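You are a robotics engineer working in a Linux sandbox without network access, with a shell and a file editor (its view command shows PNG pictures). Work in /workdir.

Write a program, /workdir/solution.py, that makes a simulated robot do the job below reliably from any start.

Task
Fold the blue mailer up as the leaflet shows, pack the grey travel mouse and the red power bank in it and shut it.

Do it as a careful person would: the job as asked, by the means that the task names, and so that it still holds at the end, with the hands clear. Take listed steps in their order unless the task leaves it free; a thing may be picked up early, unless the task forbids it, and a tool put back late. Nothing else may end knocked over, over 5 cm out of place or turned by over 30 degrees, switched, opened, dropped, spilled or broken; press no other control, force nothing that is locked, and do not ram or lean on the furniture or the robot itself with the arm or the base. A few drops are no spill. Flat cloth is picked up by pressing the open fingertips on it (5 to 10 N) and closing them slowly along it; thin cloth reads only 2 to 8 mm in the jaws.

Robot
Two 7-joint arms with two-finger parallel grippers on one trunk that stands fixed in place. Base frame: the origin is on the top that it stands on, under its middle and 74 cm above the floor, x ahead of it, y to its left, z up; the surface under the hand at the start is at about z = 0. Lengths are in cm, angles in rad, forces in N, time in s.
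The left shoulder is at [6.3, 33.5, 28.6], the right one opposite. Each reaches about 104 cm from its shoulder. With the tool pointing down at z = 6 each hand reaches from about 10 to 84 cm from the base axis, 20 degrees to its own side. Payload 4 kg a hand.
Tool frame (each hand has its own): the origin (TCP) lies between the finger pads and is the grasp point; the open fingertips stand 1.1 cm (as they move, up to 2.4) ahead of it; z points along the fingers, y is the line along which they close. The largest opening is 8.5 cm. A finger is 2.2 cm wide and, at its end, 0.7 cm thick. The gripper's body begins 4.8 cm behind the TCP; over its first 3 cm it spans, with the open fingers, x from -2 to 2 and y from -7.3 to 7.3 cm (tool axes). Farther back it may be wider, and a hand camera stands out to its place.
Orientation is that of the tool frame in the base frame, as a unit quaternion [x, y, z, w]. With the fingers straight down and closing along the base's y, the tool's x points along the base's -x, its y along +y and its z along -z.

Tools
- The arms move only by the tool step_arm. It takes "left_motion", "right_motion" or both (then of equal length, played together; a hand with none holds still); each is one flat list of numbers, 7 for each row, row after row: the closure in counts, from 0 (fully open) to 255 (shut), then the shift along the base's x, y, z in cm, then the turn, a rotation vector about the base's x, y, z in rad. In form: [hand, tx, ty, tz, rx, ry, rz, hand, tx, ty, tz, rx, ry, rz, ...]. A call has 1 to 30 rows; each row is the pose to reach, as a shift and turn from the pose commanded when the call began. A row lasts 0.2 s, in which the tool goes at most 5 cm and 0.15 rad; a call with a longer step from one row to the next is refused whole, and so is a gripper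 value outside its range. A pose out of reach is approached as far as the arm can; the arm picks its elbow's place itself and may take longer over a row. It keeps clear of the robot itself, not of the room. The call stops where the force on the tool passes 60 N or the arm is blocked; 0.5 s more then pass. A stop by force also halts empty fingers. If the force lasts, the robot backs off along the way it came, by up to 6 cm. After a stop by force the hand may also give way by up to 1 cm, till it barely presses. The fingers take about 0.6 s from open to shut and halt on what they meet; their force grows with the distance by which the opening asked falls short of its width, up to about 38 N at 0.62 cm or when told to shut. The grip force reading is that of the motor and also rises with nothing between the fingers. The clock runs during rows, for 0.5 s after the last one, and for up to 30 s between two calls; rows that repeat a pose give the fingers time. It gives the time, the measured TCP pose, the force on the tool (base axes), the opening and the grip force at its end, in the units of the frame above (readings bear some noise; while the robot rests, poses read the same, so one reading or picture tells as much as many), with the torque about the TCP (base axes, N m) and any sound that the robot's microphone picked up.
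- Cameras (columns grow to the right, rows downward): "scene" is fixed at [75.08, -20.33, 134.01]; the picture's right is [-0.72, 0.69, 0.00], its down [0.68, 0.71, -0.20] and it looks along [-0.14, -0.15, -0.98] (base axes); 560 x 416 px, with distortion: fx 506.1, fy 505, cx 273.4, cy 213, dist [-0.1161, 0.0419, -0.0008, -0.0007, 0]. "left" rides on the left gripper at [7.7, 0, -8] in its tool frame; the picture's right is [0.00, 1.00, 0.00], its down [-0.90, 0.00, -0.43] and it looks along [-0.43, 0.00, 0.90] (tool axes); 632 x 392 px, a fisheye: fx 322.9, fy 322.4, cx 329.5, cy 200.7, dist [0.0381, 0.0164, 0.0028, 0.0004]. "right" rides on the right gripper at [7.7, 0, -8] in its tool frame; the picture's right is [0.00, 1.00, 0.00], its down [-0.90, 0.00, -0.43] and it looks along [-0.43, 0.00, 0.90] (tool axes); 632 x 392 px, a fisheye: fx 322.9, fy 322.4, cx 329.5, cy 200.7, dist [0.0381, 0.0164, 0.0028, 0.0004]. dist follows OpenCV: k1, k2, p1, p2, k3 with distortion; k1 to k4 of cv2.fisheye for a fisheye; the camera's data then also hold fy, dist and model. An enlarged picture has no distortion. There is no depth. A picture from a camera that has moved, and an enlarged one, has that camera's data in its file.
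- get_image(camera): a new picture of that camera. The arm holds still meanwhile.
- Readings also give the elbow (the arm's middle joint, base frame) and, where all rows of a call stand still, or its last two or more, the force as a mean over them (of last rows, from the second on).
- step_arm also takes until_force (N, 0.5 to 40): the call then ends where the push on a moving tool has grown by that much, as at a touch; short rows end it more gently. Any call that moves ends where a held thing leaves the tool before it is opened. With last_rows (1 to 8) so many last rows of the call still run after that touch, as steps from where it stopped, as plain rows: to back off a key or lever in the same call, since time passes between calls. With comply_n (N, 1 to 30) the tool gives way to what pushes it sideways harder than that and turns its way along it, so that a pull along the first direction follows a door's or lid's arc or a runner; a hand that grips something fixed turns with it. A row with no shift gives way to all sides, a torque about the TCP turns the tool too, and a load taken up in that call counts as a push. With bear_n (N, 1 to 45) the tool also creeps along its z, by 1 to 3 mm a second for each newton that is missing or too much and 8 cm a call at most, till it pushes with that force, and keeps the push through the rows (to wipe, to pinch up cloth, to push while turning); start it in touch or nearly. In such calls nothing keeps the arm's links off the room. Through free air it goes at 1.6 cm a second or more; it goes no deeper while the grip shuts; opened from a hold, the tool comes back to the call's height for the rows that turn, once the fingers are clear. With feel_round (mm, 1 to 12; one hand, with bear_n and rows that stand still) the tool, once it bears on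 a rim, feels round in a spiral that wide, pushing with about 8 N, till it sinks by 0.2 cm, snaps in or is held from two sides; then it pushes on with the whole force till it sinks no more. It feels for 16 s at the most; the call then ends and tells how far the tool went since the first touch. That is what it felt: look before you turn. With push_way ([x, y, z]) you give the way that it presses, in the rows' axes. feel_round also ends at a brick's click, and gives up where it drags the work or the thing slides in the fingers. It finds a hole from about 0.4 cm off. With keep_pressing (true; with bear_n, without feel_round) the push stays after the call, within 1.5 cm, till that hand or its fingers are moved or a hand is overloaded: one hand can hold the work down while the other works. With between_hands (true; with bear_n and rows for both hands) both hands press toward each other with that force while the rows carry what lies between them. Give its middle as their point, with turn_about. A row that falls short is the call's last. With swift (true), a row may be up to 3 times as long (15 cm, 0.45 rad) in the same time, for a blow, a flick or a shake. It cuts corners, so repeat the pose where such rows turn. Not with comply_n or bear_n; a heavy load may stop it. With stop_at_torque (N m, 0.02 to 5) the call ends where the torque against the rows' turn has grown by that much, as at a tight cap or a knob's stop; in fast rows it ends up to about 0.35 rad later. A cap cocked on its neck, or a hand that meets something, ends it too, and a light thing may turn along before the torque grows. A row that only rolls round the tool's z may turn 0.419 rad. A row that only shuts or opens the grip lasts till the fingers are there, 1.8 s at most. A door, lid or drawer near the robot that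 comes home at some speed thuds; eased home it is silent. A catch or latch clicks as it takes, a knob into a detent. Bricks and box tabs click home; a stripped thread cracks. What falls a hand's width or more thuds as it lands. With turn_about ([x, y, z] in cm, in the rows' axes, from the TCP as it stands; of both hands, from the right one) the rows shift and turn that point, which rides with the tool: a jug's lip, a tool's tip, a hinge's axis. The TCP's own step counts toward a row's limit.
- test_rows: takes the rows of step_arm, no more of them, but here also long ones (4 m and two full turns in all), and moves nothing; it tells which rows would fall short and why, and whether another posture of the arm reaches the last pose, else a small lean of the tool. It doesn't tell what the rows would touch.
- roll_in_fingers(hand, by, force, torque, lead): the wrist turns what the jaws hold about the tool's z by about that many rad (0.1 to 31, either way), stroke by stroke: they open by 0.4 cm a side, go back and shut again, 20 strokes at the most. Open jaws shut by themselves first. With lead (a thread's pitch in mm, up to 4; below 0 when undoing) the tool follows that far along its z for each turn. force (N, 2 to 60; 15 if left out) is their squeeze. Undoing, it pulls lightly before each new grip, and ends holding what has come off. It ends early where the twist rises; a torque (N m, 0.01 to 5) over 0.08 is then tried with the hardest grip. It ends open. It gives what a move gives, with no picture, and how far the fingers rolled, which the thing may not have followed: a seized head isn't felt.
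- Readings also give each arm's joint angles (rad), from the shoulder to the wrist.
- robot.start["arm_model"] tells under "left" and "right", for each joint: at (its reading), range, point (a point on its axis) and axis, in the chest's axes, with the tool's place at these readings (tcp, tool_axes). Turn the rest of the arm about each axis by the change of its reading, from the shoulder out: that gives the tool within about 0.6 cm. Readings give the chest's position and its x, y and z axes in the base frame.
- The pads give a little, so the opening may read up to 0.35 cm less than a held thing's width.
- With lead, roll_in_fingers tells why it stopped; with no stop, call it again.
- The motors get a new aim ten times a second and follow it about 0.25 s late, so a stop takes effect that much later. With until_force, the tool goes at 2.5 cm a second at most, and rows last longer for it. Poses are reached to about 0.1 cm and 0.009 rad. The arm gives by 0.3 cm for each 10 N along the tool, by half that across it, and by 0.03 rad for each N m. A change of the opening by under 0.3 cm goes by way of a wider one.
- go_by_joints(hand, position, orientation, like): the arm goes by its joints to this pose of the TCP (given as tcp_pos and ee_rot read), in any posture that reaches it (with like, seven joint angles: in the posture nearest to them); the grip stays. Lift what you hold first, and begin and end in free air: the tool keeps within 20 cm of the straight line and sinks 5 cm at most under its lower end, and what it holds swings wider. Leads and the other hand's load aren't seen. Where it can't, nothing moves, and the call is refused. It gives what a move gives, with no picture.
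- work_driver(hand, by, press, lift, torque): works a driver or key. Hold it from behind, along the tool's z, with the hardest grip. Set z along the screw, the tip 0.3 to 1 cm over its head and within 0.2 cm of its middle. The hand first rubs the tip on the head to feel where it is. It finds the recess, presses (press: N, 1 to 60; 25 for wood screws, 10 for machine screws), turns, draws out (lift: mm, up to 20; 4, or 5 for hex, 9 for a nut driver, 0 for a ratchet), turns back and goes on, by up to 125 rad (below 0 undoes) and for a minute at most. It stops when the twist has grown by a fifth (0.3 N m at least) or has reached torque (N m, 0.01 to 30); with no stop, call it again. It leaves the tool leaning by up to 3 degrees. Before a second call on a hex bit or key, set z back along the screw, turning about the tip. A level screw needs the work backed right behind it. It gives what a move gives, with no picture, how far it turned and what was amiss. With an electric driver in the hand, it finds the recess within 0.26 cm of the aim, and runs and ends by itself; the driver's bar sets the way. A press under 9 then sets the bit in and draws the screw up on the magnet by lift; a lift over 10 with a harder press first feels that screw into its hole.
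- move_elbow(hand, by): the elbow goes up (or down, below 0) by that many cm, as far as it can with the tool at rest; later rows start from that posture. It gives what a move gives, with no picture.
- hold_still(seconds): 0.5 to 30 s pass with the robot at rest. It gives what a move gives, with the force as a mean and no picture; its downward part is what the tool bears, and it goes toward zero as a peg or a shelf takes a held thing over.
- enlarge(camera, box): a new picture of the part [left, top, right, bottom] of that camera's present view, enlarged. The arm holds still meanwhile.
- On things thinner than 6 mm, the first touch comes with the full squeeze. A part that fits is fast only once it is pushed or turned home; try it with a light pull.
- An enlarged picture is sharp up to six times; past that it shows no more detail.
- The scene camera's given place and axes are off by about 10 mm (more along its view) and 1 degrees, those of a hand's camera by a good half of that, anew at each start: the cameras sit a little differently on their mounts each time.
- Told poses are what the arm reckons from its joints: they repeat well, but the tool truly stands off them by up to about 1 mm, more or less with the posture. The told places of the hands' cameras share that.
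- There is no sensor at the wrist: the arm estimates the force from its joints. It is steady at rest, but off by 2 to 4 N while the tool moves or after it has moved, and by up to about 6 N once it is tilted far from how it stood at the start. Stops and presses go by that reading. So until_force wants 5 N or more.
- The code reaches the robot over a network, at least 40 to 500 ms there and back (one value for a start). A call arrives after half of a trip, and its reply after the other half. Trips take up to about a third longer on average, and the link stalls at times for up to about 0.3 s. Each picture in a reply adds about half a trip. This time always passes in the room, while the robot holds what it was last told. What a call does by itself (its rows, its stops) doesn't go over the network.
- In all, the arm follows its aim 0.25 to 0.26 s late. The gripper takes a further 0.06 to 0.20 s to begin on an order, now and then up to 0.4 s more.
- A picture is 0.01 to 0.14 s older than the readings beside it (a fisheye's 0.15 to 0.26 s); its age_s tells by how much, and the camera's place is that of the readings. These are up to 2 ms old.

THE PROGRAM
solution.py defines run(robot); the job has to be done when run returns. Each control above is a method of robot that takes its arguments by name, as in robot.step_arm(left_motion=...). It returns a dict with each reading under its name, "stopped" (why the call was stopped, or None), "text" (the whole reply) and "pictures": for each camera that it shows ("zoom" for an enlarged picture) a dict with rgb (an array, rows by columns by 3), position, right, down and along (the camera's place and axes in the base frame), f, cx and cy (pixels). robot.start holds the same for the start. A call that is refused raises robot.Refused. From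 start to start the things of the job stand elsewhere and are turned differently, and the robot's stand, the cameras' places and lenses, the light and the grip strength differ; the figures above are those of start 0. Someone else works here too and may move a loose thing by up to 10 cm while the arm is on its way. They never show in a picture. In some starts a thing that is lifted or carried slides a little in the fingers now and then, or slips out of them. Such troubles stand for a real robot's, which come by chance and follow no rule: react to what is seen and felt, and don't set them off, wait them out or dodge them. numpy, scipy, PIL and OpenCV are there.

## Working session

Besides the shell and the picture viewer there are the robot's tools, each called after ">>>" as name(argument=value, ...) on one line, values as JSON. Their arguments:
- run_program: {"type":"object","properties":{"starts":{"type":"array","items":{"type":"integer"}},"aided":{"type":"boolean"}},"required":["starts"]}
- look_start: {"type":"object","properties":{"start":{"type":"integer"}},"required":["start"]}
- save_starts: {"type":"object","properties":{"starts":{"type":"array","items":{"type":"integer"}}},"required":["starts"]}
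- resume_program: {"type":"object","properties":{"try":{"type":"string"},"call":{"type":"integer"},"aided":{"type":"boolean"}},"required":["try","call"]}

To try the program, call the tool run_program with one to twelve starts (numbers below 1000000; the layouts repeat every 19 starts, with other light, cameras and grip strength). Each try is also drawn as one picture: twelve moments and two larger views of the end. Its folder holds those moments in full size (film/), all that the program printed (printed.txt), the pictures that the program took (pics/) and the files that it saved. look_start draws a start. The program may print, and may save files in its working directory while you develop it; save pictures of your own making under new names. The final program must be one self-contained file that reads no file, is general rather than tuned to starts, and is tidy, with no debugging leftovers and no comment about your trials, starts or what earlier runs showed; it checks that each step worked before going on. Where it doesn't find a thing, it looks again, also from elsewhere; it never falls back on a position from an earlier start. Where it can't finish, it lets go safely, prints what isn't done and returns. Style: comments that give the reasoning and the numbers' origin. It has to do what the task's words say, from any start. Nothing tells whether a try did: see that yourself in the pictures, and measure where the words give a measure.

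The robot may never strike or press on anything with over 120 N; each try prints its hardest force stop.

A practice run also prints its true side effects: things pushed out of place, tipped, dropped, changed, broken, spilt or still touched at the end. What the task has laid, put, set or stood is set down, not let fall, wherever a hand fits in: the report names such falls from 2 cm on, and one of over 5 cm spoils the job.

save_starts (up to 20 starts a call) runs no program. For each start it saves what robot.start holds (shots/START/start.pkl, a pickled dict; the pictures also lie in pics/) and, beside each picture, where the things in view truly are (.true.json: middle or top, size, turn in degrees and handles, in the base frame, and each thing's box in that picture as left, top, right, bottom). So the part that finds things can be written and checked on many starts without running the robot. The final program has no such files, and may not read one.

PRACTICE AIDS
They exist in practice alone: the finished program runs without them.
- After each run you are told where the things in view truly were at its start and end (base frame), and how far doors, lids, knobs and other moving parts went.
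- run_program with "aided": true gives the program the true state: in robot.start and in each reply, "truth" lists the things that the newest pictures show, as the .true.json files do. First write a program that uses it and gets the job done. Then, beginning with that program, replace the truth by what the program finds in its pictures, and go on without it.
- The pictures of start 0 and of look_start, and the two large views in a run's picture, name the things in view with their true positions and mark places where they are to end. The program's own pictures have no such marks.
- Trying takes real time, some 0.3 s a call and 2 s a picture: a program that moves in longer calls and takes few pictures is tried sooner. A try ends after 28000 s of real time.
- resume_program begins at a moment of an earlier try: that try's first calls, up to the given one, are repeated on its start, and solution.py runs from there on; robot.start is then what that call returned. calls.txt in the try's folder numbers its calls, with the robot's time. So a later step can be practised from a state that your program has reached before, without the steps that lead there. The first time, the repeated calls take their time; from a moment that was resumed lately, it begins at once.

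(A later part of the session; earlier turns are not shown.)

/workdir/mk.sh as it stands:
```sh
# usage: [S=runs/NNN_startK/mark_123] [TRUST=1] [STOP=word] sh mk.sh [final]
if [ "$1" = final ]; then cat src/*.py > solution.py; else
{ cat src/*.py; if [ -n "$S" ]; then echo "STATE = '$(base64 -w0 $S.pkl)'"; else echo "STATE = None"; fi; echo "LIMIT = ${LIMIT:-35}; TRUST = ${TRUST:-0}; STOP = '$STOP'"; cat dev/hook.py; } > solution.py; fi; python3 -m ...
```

```bash
cd /workdir; cat src/g_pack.py src/h_job.py
```

```text
# ------------------------------------------------------------------------------- packing

def redness(view):
    red, green, blue = view.rgb.transpose(2, 0, 1)
    return np.clip(((red + 5) / (np.maximum(green, blue) + 5) - 1.35) * 3, 0, 1)


def greyness(view):
    """Against the beige table, grey plastic is a sixth bluer and about 0.7 times as bright."""
    red, green, blue = cv2.GaussianBlur(view.rgb, (0, 0), 0.7).transpose(2, 0, 1)
    tint, light = (blue + 3) / (red + 3), green / view.table_light
    cues = [(tint - 1.04) * 18, (1.5 - tint) * 6, (light - 0.25) * 8, (0.97 - light) * 8,
            (0.17 - np.abs((green + 3) / (red + 3) - 1.05)) * 15]
    return np.clip(np.min(cues, axis=0), 0, 1)


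class Thing:
    """A thing to pack. In its own frame, x runs across it and y along it."""

    def __init__(self, name, size, roundness, colour, slot):
        self.name, self.size, self.roundness, self.colour, self.slot = name, size, roundness, colour, slot
        self.place = self.first_place = None
        self.packed = False

    def rim(self, grown=0.0, scale=1.0):
        """Its outline from above, a superellipse."""
        round_trip = np.radians(np.arange(0, 360, 7.5))
        circle = np.c_[np.cos(round_trip), np.sin(round_trip)]
        return np.sign(circle) * np.abs(circle) ** self.roundness * (vec(*self.size[:2]) / 2 * scale + grown)

    def hull(self):
        """Points round its body; the rounder it is, the more it narrows toward the top."""
        layers = ((0.15, 1), (0.5, 1), (0.8, 1 - 0.4 * self.roundness ** 2), (1, 1 - self.roundness ** 2))
        return np.vstack([np.c_[self.rim(0, scale), np.full(48, self.size[2] * height)] for height, scale in layers])

    def find(self, views, table, middle, reach):
        """Its place within `reach` cm of a point, or None: a patch of its colour, size and shape."""
        cell, maps = 0.4, [self.colour(view) * view.open for view in views]
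        steps = np.arange(-reach - 8, reach + 8, cell)
        grid = np.stack(np.meshgrid(middle[0] + steps, middle[1] + steps, [0.6 * self.size[2]]), -1)[:, :, 0]
        flat = [(sample(image, view.project(grid)), sample(view.open, view.project(grid)))
                for image, view in zip(maps, views)]
        # Pictures on the upright leaflet seem to lie far back on the table; there a patch counts less.
        near = np.interp(table.inward(grid)[..., 1], (0, 2, 46, 62), (0, 1, 1, 0))
        near *= np.hypot(*np.meshgrid(steps, steps)) < reach
        best = (0.3, None)
        for yaw in range(0, 180, 15):
            inner, outer = np.zeros((2, 41, 41), np.float32)
            for mask, grown in ((inner, 0), (outer, 1.6)):
                corners = self.rim(grown) @ rot(Z, yaw)[:2, :2].T / cell + 20
                cv2.fillPoly(mask, [np.round(corners * 8).astype(np.int32)], 1, shift=3)
            inner, ring = inner / inner.sum(), (outer - inner) / (outer - inner).sum()
            # Filled inside and empty all round, as a mean over the views that show the spot.
            shown = sum(cv2.filter2D(clear, -1, inner) for _, clear in flat)
            score = sum(cv2.filter2D(image, -1, inner - ring) for image, _ in flat) / np.maximum(shown, 1) * near
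            if score.max() > best[0]:
                best = (score.max(), np.r_[grid[np.unravel_index(score.argmax(), score.shape)][:2], yaw])
        if best[1] is None:
            return None
        hull = self.hull()

        def cover(state):
            points, total = Frame(state[:2], state[2]).outward(hull), 0.0
            for image, view in zip(maps, views):
                mask = np.zeros(image.shape, np.uint8)
                pixels = np.clip(view.project(points), -2000, 2000)
                cv2.fillConvexPoly(mask, cv2.convexHull(np.round(pixels * 8).astype(np.int32)), 1, shift=3)
                total += float((image[mask > 0] - 0.35 * view.open[mask > 0]).sum())
            return total

        state = climb(cover, best[1], vec(0.4, 0.4, 8), 4)[0]
        return Frame(state[:2], state[2])


# In the box the hand leans to the front, clear of the tuck flap that hangs over it. Its knuckles
# (7.3 cm a side) keep it within 2.4 cm of the middle, so the mouse is then pushed aside.
# Things are carried low, so that one that slips out has no height to fall from.
PACK_LEAN, GRIP_HEIGHT, CARRY_HEIGHT = 25, 0.7, 2.0
PACKER = -1     # leaning like that, only the right arm reaches into the box
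ASIDE_PLACE = (-54, 11.5, -38)      # for the box, where it stands in the way of a thing


class Packer(Folder):
    def __init__(self, robot):
        super().__init__(robot)
        self.mouse = Thing('grey travel mouse', (5.4, 9.4, 2.2), 0.8, greyness, -2.3)
        self.bank = Thing('red power bank', (4.2, 6.6, 1.8), 0.2, redness, 2.4)
        self.clearing = None

    def lead(self, way, **options):
        self.move({PACKER: way}, **options)

    # ---- finding

    def survey(self):
        views = super().survey()
        # Where the flat blank lay, the table is known to be free.
        self.clearing = self.box.outward((0, 6.5, 0))
        for thing in (self.mouse, self.bank):
            thing.place = thing.first_place = thing.find(views, self.table, self.clearing, 48)

    def locate(self, thing):
        """Look for a thing where it was last seen, then all over the table, then from above."""
        eyes, last = self.eyes, self.clearing if thing.place is None else thing.place.origin
        place = (thing.find(eyes.all_views(last, 20), self.table, last, 14)
                 or thing.find([eyes.take(camera) for camera in eyes.fixes], self.table, self.clearing, 48))
        for along in (-18, 6):
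            if place is None:
                above = self.box.inward(self.clearing + self.table.axes @ vec(along, 8, 33))
                self.reach_over((above, leaning(0, X, -Y), FULL), 0)
                place = thing.find([eyes.take(HAND[PACKER]), eyes.take('scene')], self.table, self.clearing, 48)
        if place is None:
            raise Trouble(f'the {thing.name} is not to be seen')
        thing.place, thing.first_place = place, thing.first_place or place

    def still_there(self, thing):
        """Look again from close by. False if the thing has been moved since the way was planned."""
        before = thing.place
        views = [self.eyes.close_up(before.origin, 20), self.eyes.take(HAND[PACKER])]
        place = thing.find(views, self.table, before.origin, 14)
        if place is None:
            raise Trouble(f'the {thing.name} is no longer to be seen')
        turned = wrapped(place.yaw - before.yaw, 180)
        thing.place = Frame(place.origin, before.yaw + turned)
        return np.linalg.norm(place.origin - before.origin) < 2 and abs(turned) < 20

    def in_box(self, thing):
        x, y, _ = self.box.inward(thing.place.origin)
        return abs(x) < 7.5 and abs(y) < 4

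    # ---- planning

    def box_points(self):
        """Points all over the box and its upright lid, in the base frame."""
        walls = [(x, y, z) for x in range(-10, 11, 2) for y in (-6, 6) for z in (2, 6)]
        lid = [(x, 6, z) for x in range(-8, 9, 4) for z in (10, 14)]
        state = np.r_[self.box.origin[:2], self.box.yaw, [self.fold[name] for name in CREASES]]
        return np.vstack([self.eyes.outline.points(state)[0][::2], self.box.outward(walls + lid)])

    def rate(self, way):
        """How good a way is (below 0: not to be taken), and the elbow's swivel to start it with."""
        arm, box, best = self.hands.arms[PACKER], self.box_points(), (-99, 0)
        poses = way[:1] + [(a[0] + (b[0] - a[0]) * t, Rotation.from_rotvec(turn_between(a[1], b[1]) * t).as_matrix()
                            @ a[1], b[2]) for a, b in zip(way, way[1:]) for t in (1 / 3, 2 / 3, 1)]
        # Farther back than the things lay, the leaflet may stand; it leans back by 0.3 cm a cm.
        back = 3 + max(self.table.inward(thing.first_place.origin)[1]
                       for thing in (self.mouse, self.bank) if thing.first_place)
        for swivel in (0, 25):
            angles, room, clear, beyond = arm.posture(*self.hands.tcp(way[0]), swivel), 25, 4, 0
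            for pose in poses:
                angles = None if angles is None else arm.solve(*self.hands.tcp(pose), swivel, angles)
                if angles is None:
                    break
                balls = arm.balls(angles, pose[2])
                low = balls[balls[:, 2] < 22]
                room, clear = min(room, arm.room(angles)), min(clear, distance(balls, box))
                beyond = np.max(self.table.inward(low[:, :3])[:, 1] + low[:, 3] - 0.3 * low[:, 2] - back, initial=beyond)
            else:
                score = min(room - 4, 4 * (clear - 1))
                best = max(best, (score if score < 0 else 40 + score + room / 3 - 3 * beyond - swivel / 10, swivel))
        return best

    def fetching(self, thing, quarter, lean, roll):
        """The way from above a thing, low round the box's end, to where it is lifted over the wall.

        `quarter` picks the side of the thing that the camera is on; `roll` the way round the hand turns.
        """
        heading = thing.place.yaw - self.box.yaw + 90 * quarter
        camera, width = rot(Z, heading) @ -Y, thing.size[quarter % 2]
        middle, axes = self.box.inward(thing.place.origin), leaning(lean, camera, camera)
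        tip = middle + Z * (GRIP_HEIGHT + 0.7 * abs(sin(lean))) + 0.5 * axes[:, 2] * (1, 1, 0)
        # Asked for 0.8 cm less than the width, the fingers squeeze with their full force.
        wide, tight = min(FULL, width + 2.4), width - 0.8
        way = [(tip + 9 * Z, axes, wide), (tip, axes, wide), (tip + CARRY_HEIGHT * Z, axes, tight)]
        stops = [vec(-21, max(13, middle[1] - 5), 0)] if middle[1] > 6 and middle[0] > -21 else []
        stops += [vec(-22, 3, 0)] if middle[1] > 3 else []
        stops += [vec(-21, -5.5, 0)]
        turn = wrapped(-heading) + 360 * roll
        for stop, share in zip(stops, np.linspace(0, 1, len(stops) + 1)[1:]):
            camera = rot(Z, heading + share * turn) @ -Y
            way.append((stop + Z * (tip[2] + CARRY_HEIGHT), leaning(lean, camera, camera), tight))
        return way

    def plan_fetch(self, thing):
        """The best grasp, as the swivel and the arguments of `fetching`; None if there is none."""
        plans = []
        # The mouse is too long to be gripped by its ends.
        for quarter in range(0, 4, 1 if thing.size[1] < FULL - 1.5 else 2):
            heading = wrapped(thing.place.yaw - self.box.yaw + 90 * quarter)
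            for lean in (PACK_LEAN, 12, 0, -12, 40, -25):
                for roll in (0, int(np.sign(heading))) if abs(heading) > 100 else (0,):
                    score, swivel = self.rate(self.fetching(thing, quarter, lean, roll))
                    # Better are a lean that needn't change in the box, and a grip on the long sides.
                    if score > 0:
                        plans.append((score - abs(PACK_LEAN - lean) / 3 - 4 * (quarter % 2), swivel, quarter, lean, roll))
        return max(plans)[1:] if plans else None

    # ---- moving

    def reach_over(self, pose, swivel):
        """Go to a pose beside the box, at a height of 30 cm if the lid is near the way."""
        tip, axes, _ = self.hands.pose(PACKER)
        line = np.vstack([np.linspace(tip, pose[0], 12) + Z * up for up in (0, 10)])
        if distance(np.c_[self.box.outward(line), np.full(24, 10)], self.box_points()) > 0:
            self.lead([(tip, axes, pose[2])])
            self.hands.travel(PACKER, pose, swivel)
        else:
            self.lead([(vec(*tip[:2], 30), axes, pose[2])])
            self.hands.travel(PACKER, (vec(*pose[0][:2], 27), pose[1], pose[2]), swivel)
            self.lead([pose])

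    def draw_out(self, thing, goal):
        """Other gear stands too close to the mouse for the jaws: a fingertip laid on its far slope
        slides it out onto the free table, as one moves a mouse."""
        def way():
            start, end = self.box.inward(thing.place.origin), self.box.inward(goal)
            toward = unit(end - start)
            axes = leaning(50, toward, -toward)
            # The fingertips' low edge goes nearly halfway out to its rim, 0.35 cm lower than its crest.
            rim = self.box.inward(thing.place.outward(np.c_[thing.rim(), np.zeros(48)])) - start
            touch = start + 0.45 * (rim @ toward).min() * toward + Z * (thing.size[2] - 0.35) + 1.1 * axes[:, 0]
            drawn = touch + end - start
            return [(touch + 5 * toward + 11 * Z, axes, 0), (touch + 1.5 * Z, axes, 0), (touch, axes, 0),
                    (drawn, axes, 0), (drawn + 9 * Z, axes, 0)]

        score, swivel = self.rate(way())
        while score < 0:
            if np.linalg.norm(goal - thing.place.origin) < 7:
                raise Trouble(f'there is no room to slide the {thing.name} out')
            goal = goal + 2 * unit(thing.place.origin - goal)
            score, swivel = self.rate(way())
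        self.reach_over(way()[0], swivel)
        if self.still_there(thing):
            _, over, touch, drawn, clear = way()
            self.lead([over])
            self.lead([touch], step=0.4)
            self.lead([drawn], step=1)
            self.lead([clear])
            thing.place = Frame(goal, thing.place.yaw)

    def check_hold(self, thing, tight):
        if not 0.25 < self.hands.opening(PACKER) - tight < 1.3:
            raise Trouble(f'the {thing.name} is not in the fingers')

    def put_in(self, thing, quarter, lean, roll):
        over, down, lifted, *round_box = self.fetching(thing, quarter, lean, roll)
        axes, tight = leaning(PACK_LEAN, -Y, -Y), lifted[2]
        self.lead([over, raised(down, 3)])
        self.lead([down, backed(down, 0, tight), backed(down, 0, tight)], step=1.5)
        self.check_hold(thing, tight)
        # Leaning otherwise than it was picked up with, the thing hangs aslant by this much.
        droop = thing.size[1 - quarter % 2] / 2 * abs(sin(PACK_LEAN - lean))
        seat, high = vec(thing.slot, 0.3, CARD + down[0][2]), WALL_TOP + down[0][2] + droop + 1.2
        try:
            self.lead([lifted] + round_box, carrying=True)
            self.check_hold(thing, tight)
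            # It crosses the end wall at the front, ahead of the lid's wing.
            self.lead([(vec(-17, -5.5, high), axes, tight), (vec(thing.slot, -5.5, high), axes, tight),
                       (vec(thing.slot, 0, high), axes, tight), (seat + Z * (droop + 1), axes, tight)],
                      step=2.5, carrying=True)
            self.check_hold(thing, tight)
        finally:
            thing.place = Frame(self.box.outward(self.hands.pose(PACKER, measured=True)[0]))
        # Its low end meets the floor first, and it swivels level between the pads.
        loose = tight + 1.6
        self.lead([(seat, axes, tight)], step=0.4)
        self.lead([(seat, axes, loose), (seat, axes, loose), (seat + vec(0, -1, 3.5), axes, loose)], step=1.5)
        if thing is self.mouse:
            self.lead([(vec(2.6, -0.7, 4.5), axes, 0), (vec(2.6, 0.5, 1.2), axes, 0)], step=2)
            self.lead([(vec(-1.2, 0.5, 1.2), axes, 0), (vec(0, -0.7, 4.5), axes, 0)], step=1)
        gap = self.hands.gap[PACKER]
        self.lead([(vec(0, -3.5, 10), axes, gap), (vec(-12, -8, 18), axes, gap)])
        self.look()

    def pack(self, thing):
        """Do what the thing, as it is now seen, needs next."""
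        self.locate(thing)
        outward = unit(self.clearing - thing.first_place.origin)
        if self.in_box(thing):
            thing.packed, self.work_place = True, WORK_PLACE
        elif thing is self.mouse and (thing.place.origin - thing.first_place.origin) @ outward < 6:
            self.draw_out(thing, thing.first_place.origin + 12 * outward)
        else:
            plan = self.plan_fetch(thing)
            if plan is None:
                self.work_place = ASIDE_PLACE
                raise Trouble(f'the hand does not get at the {thing.name}')
            self.reach_over(self.fetching(thing, *plan[1:])[0], plan[0])
            if self.still_there(thing):
                self.put_in(thing, *plan[1:])
            else:
                self.lead([raised(self.hands.pose(PACKER), 12)])


# ------------------------------------------------------------------------------- the job

class Job(Packer):
    """Does whichever step the mailer, as last seen, needs next."""

    TRIES, STEPS = 4, 42    # of any one step, and in all; the job takes about 20 if nothing goes wrong

    def next_step(self):
        """The first step that is still to do, as (what it is, method, arguments); None at the end."""
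        fold = self.fold
        if self.table is None:
            return 'finding the mailer', self.survey, ()
        if fold['wall', -1] < 45:
            if not self.at_edge():
                return "sliding the mailer to the table's edge", self.slide_to_edge, ()
            return 'folding the front wall', self.fold_front, ()
        if fold['wall', 1] < 45:
            return 'folding the back wall', self.fold_back, ()
        if fold['lid'] < 25 and not self.lies_at(*self.work_place):
            return 'turning the mailer to the arms', self.turn_to_arms, ()
        open_ends = [s for s in (-1, 1) if s not in self.latched]
        for s in open_ends:
            if min(fold['ear', s, 1], fold['ear', s, -1]) < 62:
                return f'folding the ears at the {HAND[s]} hand', self.fold_ears, (s,)
        for s in open_ends[::-1]:
            if fold['outer', s] < 18:
                return f'raising the outer wall at the {HAND[s]} hand', self.raise_flap, (s,)
        for s in open_ends:
            return f'rolling the inner wall at the {HAND[s]} hand', self.roll_wall, (s,)
        if fold['lid'] > 80:
            return None
        unpacked = [thing for thing in (self.mouse, self.bank) if not thing.packed]
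        if fold['lid'] > 25 and not unpacked:
            return 'shutting the lid', self.shut_lid, ()
        if fold['tuck'] < 30:
            return 'creasing the tuck flap', self.crease_tuck, ()
        for s in ENDS:
            if fold['wing', s] < 80:
                return f'creasing the lid wing at the {HAND[s]} hand', self.crease_wing, (s,)
        for thing in unpacked:
            return f'packing the {thing.name}', self.pack, (thing,)
        return 'shutting the lid', self.shut_lid, ()

    def let_go(self):
        """Open the fingers a little and draw each hand back the way it points."""
        hands = self.hands
        for s in ENDS:
            hands.aim[s] = hands.measured(s)
            pose = hands.pose(s)
            if pose[0][2] < 21:
                gap = min(FULL, hands.opening(s) + 2) if pose[2] < hands.opening(s) - 0.1 else pose[2]
                try:
                    self.move({s: [backed(pose, 0, gap), backed(pose, 8, gap), raised(backed(pose, 12, gap), 4)]},
                              step=2)
                except Trouble as trouble:
                    print(f'The {HAND[s]} hand could not back off: {trouble}.')

    def do(self):
        tries, lost = {}, False
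        while True:
            what, step, arguments = ('seeing the mailer', self.look, ()) if lost else self.next_step() or (None,) * 3
            if what is None:
                print('The mailer is folded, packed and shut.')
                return
            tries[what] = tries.get(what, 0) + 1
            recurring = step in (self.look, self.turn_to_arms, self.pack)
            if sum(tries.values()) > self.STEPS or tries[what] > self.TRIES * (2 if recurring else 1):
                print(f'Not done: {what}, and the steps after it.')
                return
            try:
                step(*arguments)
                lost = False
            except Trouble as trouble:
                print(f'Trouble while {what}: {trouble}.')
                self.let_go()
                lost = self.table is not None


def run(robot):
    Job(robot).do()
```

```bash
cd /workdir; LIMIT=36 sh mk.sh; cd dev; timeout 200 python3 mock.py 12 2>&1 | tail -25
```

```text
(no output)
```

```bash
cd /workdir/dev; timeout 200 python3 mock2.py 2>&1 | tail -25; cat hook.py; nproc
```

```text
0 | q2 lean25 n18 | q1 lean25 n5 | 3s
1 | q2 lean25 n17 | q2 lean25 n4 | 3s
2 | q2 lean25 n17 | q0 lean-12 n2 [r -27 <lambda>:0]| 4s
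3 | q2 lean25 n17 | q3 lean25 n4 | 5s
4 | q2 lean25 n15 | q3 lean0 n3 [r 6 lead:1]| 3s
5 | q2 lean25 n11 | q2 lean25 n5 | 3s
6 | q2 lean25 n11 | q2 lean25 n6 | 3s
7 | q0 lean25 n18 | q3 lean25 n4 | 4s
8 | q2 lean25 n11 | q3 lean25 n4 | 3s
9 | q0 lean25 n17 | q3 lean25 n5 | 4s
10 | q0 lean25 n5 | q2 lean25 n10 | 3s
11 | q0 lean25 n16 | q2 lean-12 n2 | 4s
12 | q0 lean12 n17 | q3 lean12 n5 [r 6 lead:1]| 6s
13 | q2 lean25 n16 | q3 lean40 n2 | 5s
14 | q2 lean25 n18 | q2 lean-12 n2 | 4s
15 | q0 lean25 n5 | q0 lean-12 n3 | 4s
16 | q2 lean25 n17 | q0 lean-12 n3 | 4s
17 | q2 lean25 n17 | q0 lean12 n4 [r 8 lead:1]| 4s
18 | q2 lean25 n18 | q3 lean25 n5 | 3s


# ================= practice only =================
import pickle, base64, time
TRUE = {('wall', -1): 'front wall', ('wall', 1): 'back wall', 'lid': 'lid', 'tuck': 'tuck flap'}
for _s, _n in ((-1, 'left'), (1, 'right')):
    TRUE.update({('ear', _s, -1): _n + ' front ear', ('ear', _s, 1): _n + ' back ear', ('outer', _s): _n + ' outer wall', ('top', _s): _n + ' wall top', ('inner', _s): _n + ' inner wall', ('wing', _s): _n + ' lid wing'})
AB = {k: ''.join(w[0] for w in n.split()) for k, n in TRUE.items()}
class D: calls = 0; t0 = time.time(); n = 0; T = {}; fold = {}; shown = {}; looks = 0; snaps = 0; job = None; elbow = 0; pics = []
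def log(*a):
    with open('log.txt', 'a') as f: print(*a, file=f)
ff = lambda v, n=1: ','.join(('%.' + str(n) + 'f') % x for x in v)
class Spy:
    def __init__(s, robot): s._r = robot; s.start = robot.start; s.Refused = robot.Refused; note(robot.start)
    def __getattr__(s, k):
        def call(**kw):
            D.calls += 1
            if D.calls > 450 or time.time() - D.t0 > LIMIT * 60: raise SystemExit
            D.n += 1; r = getattr(s._r, k)(**kw); note(r)
            if k in ('get_image', 'enlarge'): D.pics.append(D.n)
            else:
                for line in r['text'].split('\n'):
                    if line.strip() and not line.startswith(('time_s', 'left_', 'right_', 'chest', 'left joints allow', 'right joints allow', 'stops so far', 'truth', 'truly')): log('    >>', line[:170])
                e = (r['right_elbow'][0] + r['right_elbow'][1]) / 2 ** .5; D.elbow = min(D.elbow, e)
            return r
        return call
def note(r):
    if 'truth' not in r: return
    now = {t['name'].replace('blue mailer ', ''): t for t in r['truth']}
    D.fresh = now; D.T.update(now)
    for k, n in TRUE.items():
        if n in now: D.fold[k] = now[n]['now']
def true_box():
    m = D.T.get('blue mailer')
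    if not m: return None
    return Frame(m['centre'], m['yaw'])
def snap(hands, label):
    m = D.T.get('blue mailer')
    if not m: return
    fr = placed(D.fold); F = hands.frame; Rm = F.axes.T @ rot(Z, m['yaw']); tm = F.inward(m['centre']) - Z * .15
    if m['tilt'] > 0:
        src = [(0, 0, .15)]; dst = [m['centre']]
        for k in (('wall', 1), ('wall', -1), ('outer', 1), ('outer', -1)):
            if TRUE[k] in D.fresh: src.append((*PANELS[k][1], .15)); dst.append(D.fresh[TRUE[k]]['pivot'])
        src = np.array(src, float); dst = F.inward(dst)
        if len(src) >= 3 and np.linalg.matrix_rank(src - src.mean(0), 0.1) == 2:
            Rm = Rotation.align_vectors(dst - dst.mean(0), src - src.mean(0))[0].as_matrix(); tm = dst.mean(0) - Rm @ src.mean(0)
    k = 11; im = np.full((300, 1320, 3), 255, np.uint8)
    views = [(lambda p: np.c_[260 + k * p[:, 0], 275 - k * p[:, 2]], 0, 520), (lambda p: np.c_[200 + k * p[:, 1], 275 - k * p[:, 2]], 520, 950), (lambda p: np.c_[185 + 7 * p[:, 0], 190 - 7 * p[:, 1]], 950, 1320)]
    for f, u0, u1 in views:
        v = np.full((300, u1 - u0, 3), 255, np.uint8)
        if u0 < 900: cv2.line(v, (0, 275), (600, 275), (150, 150, 150))
        poly = lambda q, col, hull=False: cv2.polylines(v, [cv2.convexHull((f(q) * 16).astype(np.int32)) if hull else (f(q) * 16).astype(np.int32)], True, col, 1, cv2.LINE_AA, 4)
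        for s, col in ((1, (0, 150, 0)), (-1, (0, 0, 220))):
            p, R = hands.measured(s)
            for box in hand_boxes(min(8.5, hands.opening(s))): poly(F.inward(box @ R.T + p), col, True)
        for name, (_, _, _, pts) in PANELS.items():
            R, t = fr[name]; poly((np.c_[pts, np.full(len(pts), .15)] @ R.T + t) @ Rm.T + tm, (200, 80, 0))
        for n in ('grey travel mouse', 'red power bank'):
            if n in D.T:
                t = D.T[n]; c = np.array([(a, b, c) for a in (-.5, .5) for b in (-.5, .5) for c in (-.5, .5)]) * t['size']
                poly(F.inward(c @ rot(Z, t['yaw']).T + t['centre']), (0, 0, 0), True)
        im[:, u0:u1] = v; im[:, u0] = 0
    cv2.putText(im, label, (5, 15), 0, .5, (0, 0, 0)); im[-1] = 0
    cv2.imwrite('snap_%03d.png' % D.n, im)
def hand_boxes(gap):
    a = tip_ahead(gap); h = gap / 2; out = []
    def prism(pts, x0, x1): out.append(np.array([(x, y, z) for x in (x0, x1) for y, z in pts]))
    rect = lambda y0, y1, z0, z1: [(y0, z0), (y1, z0), (y1, z1), (y0, z1)]
    k = 6.1 + 1.2 * min(1, gap / 8.5); kz = -6.2 - 3 * gap / 8.5
    for s in (1, -1):
        prism(rect(s * h, s * (h + .7), a, a - 3.7), -1.1, 1.1); prism(rect(s * h, s * (h + 1.3), a - .7, a - 5), -1.0, 1.0)
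        prism([(s * (h + .5), a - 4.2), (s * (h + 3.2), a - 4.3), (s * k, kz), (s * 3, -8.5)], -1.4, 1.4)
    prism([(-1.5, -4.8), (1.5, -4.8), (4.2, -8), (-4.2, -8)], -2, 2); prism(rect(-3.7, 3.7, -9.8, -35), -3.7, 3.7)
    prism(rect(-1.7, 1.7, -8.2, -12.3), -5.4, -3.3); prism(rect(-2, 2, -8.3, -12), 6, 9.6); prism(rect(-4, 4, -13.6, -16.5), 3.5, 7.7)
    return out
import sys
_move = Hands.move
def move(self, ways, *a, **k):
    f = sys._getframe(1); label = '%s:%d' % (f.f_code.co_name, f.f_lineno - f.f_code.co_firstlineno)
    try: return _move(self, ways, *a, **k)
    finally:
        ch = {n: x for n, x in D.fold.items() if abs(x - D.shown.get(n, 0)) > 2.5}; D.shown.update(ch)
        txt = ' '.join('%s=%.0f' % (AB[n], x) for n, x in ch.items()); m = D.T.get('blue mailer')
        if m:
            o = self.frame.inward(m['centre']); dy = wrapped(m['yaw'] - self.frame.yaw)
            if np.abs(o - Z * .2).max() > .25 or abs(dy) > 1.5 or m['tilt']: txt += ' M%s y%+.0f t%s' % (ff(o), dy, m['tilt'])
        sw = lambda s: math.degrees(Arm.swivel(self.arms[s].forward(self.joints(s))[2]))
        log('  %d %s %s' % (D.n, label, txt), *['|%s %s F%s g%.1f s%.0f r%.0f' % (HAND[s][0].upper(), ff(self.pose(s, True)[0]), ff(self.force(s), 0), self.opening(s), sw(s), self.arms[s].room(self.joints(s))) for s in ways])
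        snap(self, '%d %s' % (D.n, label))
Hands.move = move
_fit = Outline.fit
def fit(self, *a, **k):
    r = _fit(self, *a, **k); D.tally = r[1]
    if k.get('calibrate'): log('  calib', r[1].tolist())
    return r
Outline.fit = fit
_read = Eyes.read_mailer
def read_mailer(self, views, box, fold, *a):
    t = time.time(); got = _read(self, views, box, fold, *a); tb = true_box()
    pickle.dump(dict(views=[(v.camera, {k: x for k, x in v.picture.items() if k != 'rgb'}, v.mount, cv2.imencode('.png', v.picture['rgb'])[1]) for v in views], balls=self.hands.balls(), fixes=self.fixes, box=(box.origin, box.yaw), fold=dict(fold), args=a,
                     true=(D.T.get('blue mailer'), dict(D.fold)), things={n: D.T.get(n) for n in ('grey travel mouse', 'red power bank')}), open('look_%03d.pkl' % D.n, 'wb'))
    txt = 'LOOK %d %s %.1fs' % (D.n, D.tally.tolist(), time.time() - t)
    if got and tb:
        txt += ' err %s y%.1f ' % (ff(tb.inward(got[0].origin)[:2], 2), wrapped(got[0].yaw - tb.yaw)) + ' '.join('%s %.0f/%.0f' % (AB[n], got[1][n], D.fold[n]) for n in CREASES if n in D.fold and abs(got[1][n] - D.fold[n]) > 4)
    elif got: txt += ' ' + ' '.join('%s=%.0f' % (AB[n], x) for n, x in got[1].items() if abs(x) > 4)
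    else: txt += ' NOT SEEN'
    log(txt)
    if TRUST and tb:
        if got and np.linalg.norm(got[0].origin - tb.origin) < .25 and abs(wrapped(got[0].yaw - tb.yaw)) < 1: tb = got[0]
        return tb, {**fold, **D.fold}
    return got
Eyes.read_mailer = read_mailer
_find = Thing.find
def find(self, views, table, middle, reach):
    pickle.dump([(v.camera, {k: x for k, x in v.picture.items() if k != 'rgb'}, v.eye, v.axes, cv2.imencode('.png', v.picture['rgb'])[1], cv2.imencode('.png', v.open.astype(np.uint8))[1]) for v in views], open('find_%03d.pkl' % D.n, 'wb'))
    t = time.time(); got = _find(self, views, table, middle, reach); T = D.T.get(self.name)
    log('FIND %d %s %.1fs' % (D.n, self.name, time.time() - t), got and '%s y%.0f' % (ff(got.origin[:2]), got.yaw), T and 'true %s y%.0f t%s' % (ff(T['centre']), T['yaw'] + 90 * ('bank' in self.name), T['tilt']))
    return got
Thing.find = find
_next = Job.next_step
def next_step(self):
    n = _next(self); h = self.hands
    if self.box is not None:
        tb = true_box()
        if tb and not D.looks: log('survey err', ff(tb.inward(self.box.origin)[:2], 2), '%.1f' % wrapped(self.box.yaw - tb.yaw), 'edge', self.table and (ff(self.table.origin), round(self.table.yaw, 1)), {c: ff(x, 2) for c, x in self.eyes.fixes.items()})
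        D.looks += 1
    log('STEP call %d t%.0f elbow %.0f: %s' % (D.n, h.now['time_s'], D.elbow, n and n[0])); D.elbow = 0
    keep = {k: v for k, v in self.__dict__.items() if k not in ('hands', 'eyes', 'move', 'mouse', 'bank')}
    enc = lambda v: ('F', v.origin, v.yaw) if isinstance(v, Frame) else v
    pickle.dump(dict(n=D.n, job={k: enc(v) for k, v in keep.items()}, things=[(t.packed, [p and (p.origin, p.yaw) for p in (t.place, t.first_place)]) for t in (self.mouse, self.bank)], aim=h.aim, gap=h.gap, fixes=self.eyes.fixes, now={k: v for k, v in h.now.items() if k not in ('pictures', 'truth', 'text')}, model={k: D.first[k] for k in ('arm_model', 'chest position')},
                     scene={k: v for k, v in D.first['pictures']['scene'].items() if k != 'rgb'}, size=D.first['pictures']['scene']['rgb'].shape, fold=D.fold), open('mark_%03d.pkl' % D.n, 'wb'))
    if n and STOP and STOP in n[0]: raise SystemExit
    return n
Job.next_step = next_step; Job.TRIES, Job.STEPS = 3, 30
def run(robot):
    spy = Spy(robot); D.first = robot.start
    if STATE:
        d = pickle.loads(base64.b64decode(STATE)); D.n = d['n']; D.fold = {**d['fold'], **D.fold}; D.looks = 1
        D.first = spy.start = {**d['now'], **d['model'], 'text': '', 'pictures': {'scene': {**d['scene'], 'rgb': np.full(d['size'], 128, np.uint8)}}}
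    job = Job(spy)
    if STATE:
        job.__dict__.update({k: Frame(v[1], v[2]) if isinstance(v, tuple) and v[:1] == ('F',) else v for k, v in d['job'].items()})
        job.hands.aim, job.hands.gap, job.eyes.fixes = d['aim'], d['gap'], d['fixes']; job.place(job.box)
        for t, (packed, ps) in zip((job.mouse, job.bank), d.get('things', [])): t.packed = packed; t.place, t.first_place = [p and Frame(*p) for p in ps]
        if job.clearing is None: job.clearing = Frame((55.2, -37.3), 103).outward((0, 6.5, 0))
        job.look()
    try: job.do()
    except SystemExit: print('stopped for practice')
2
```

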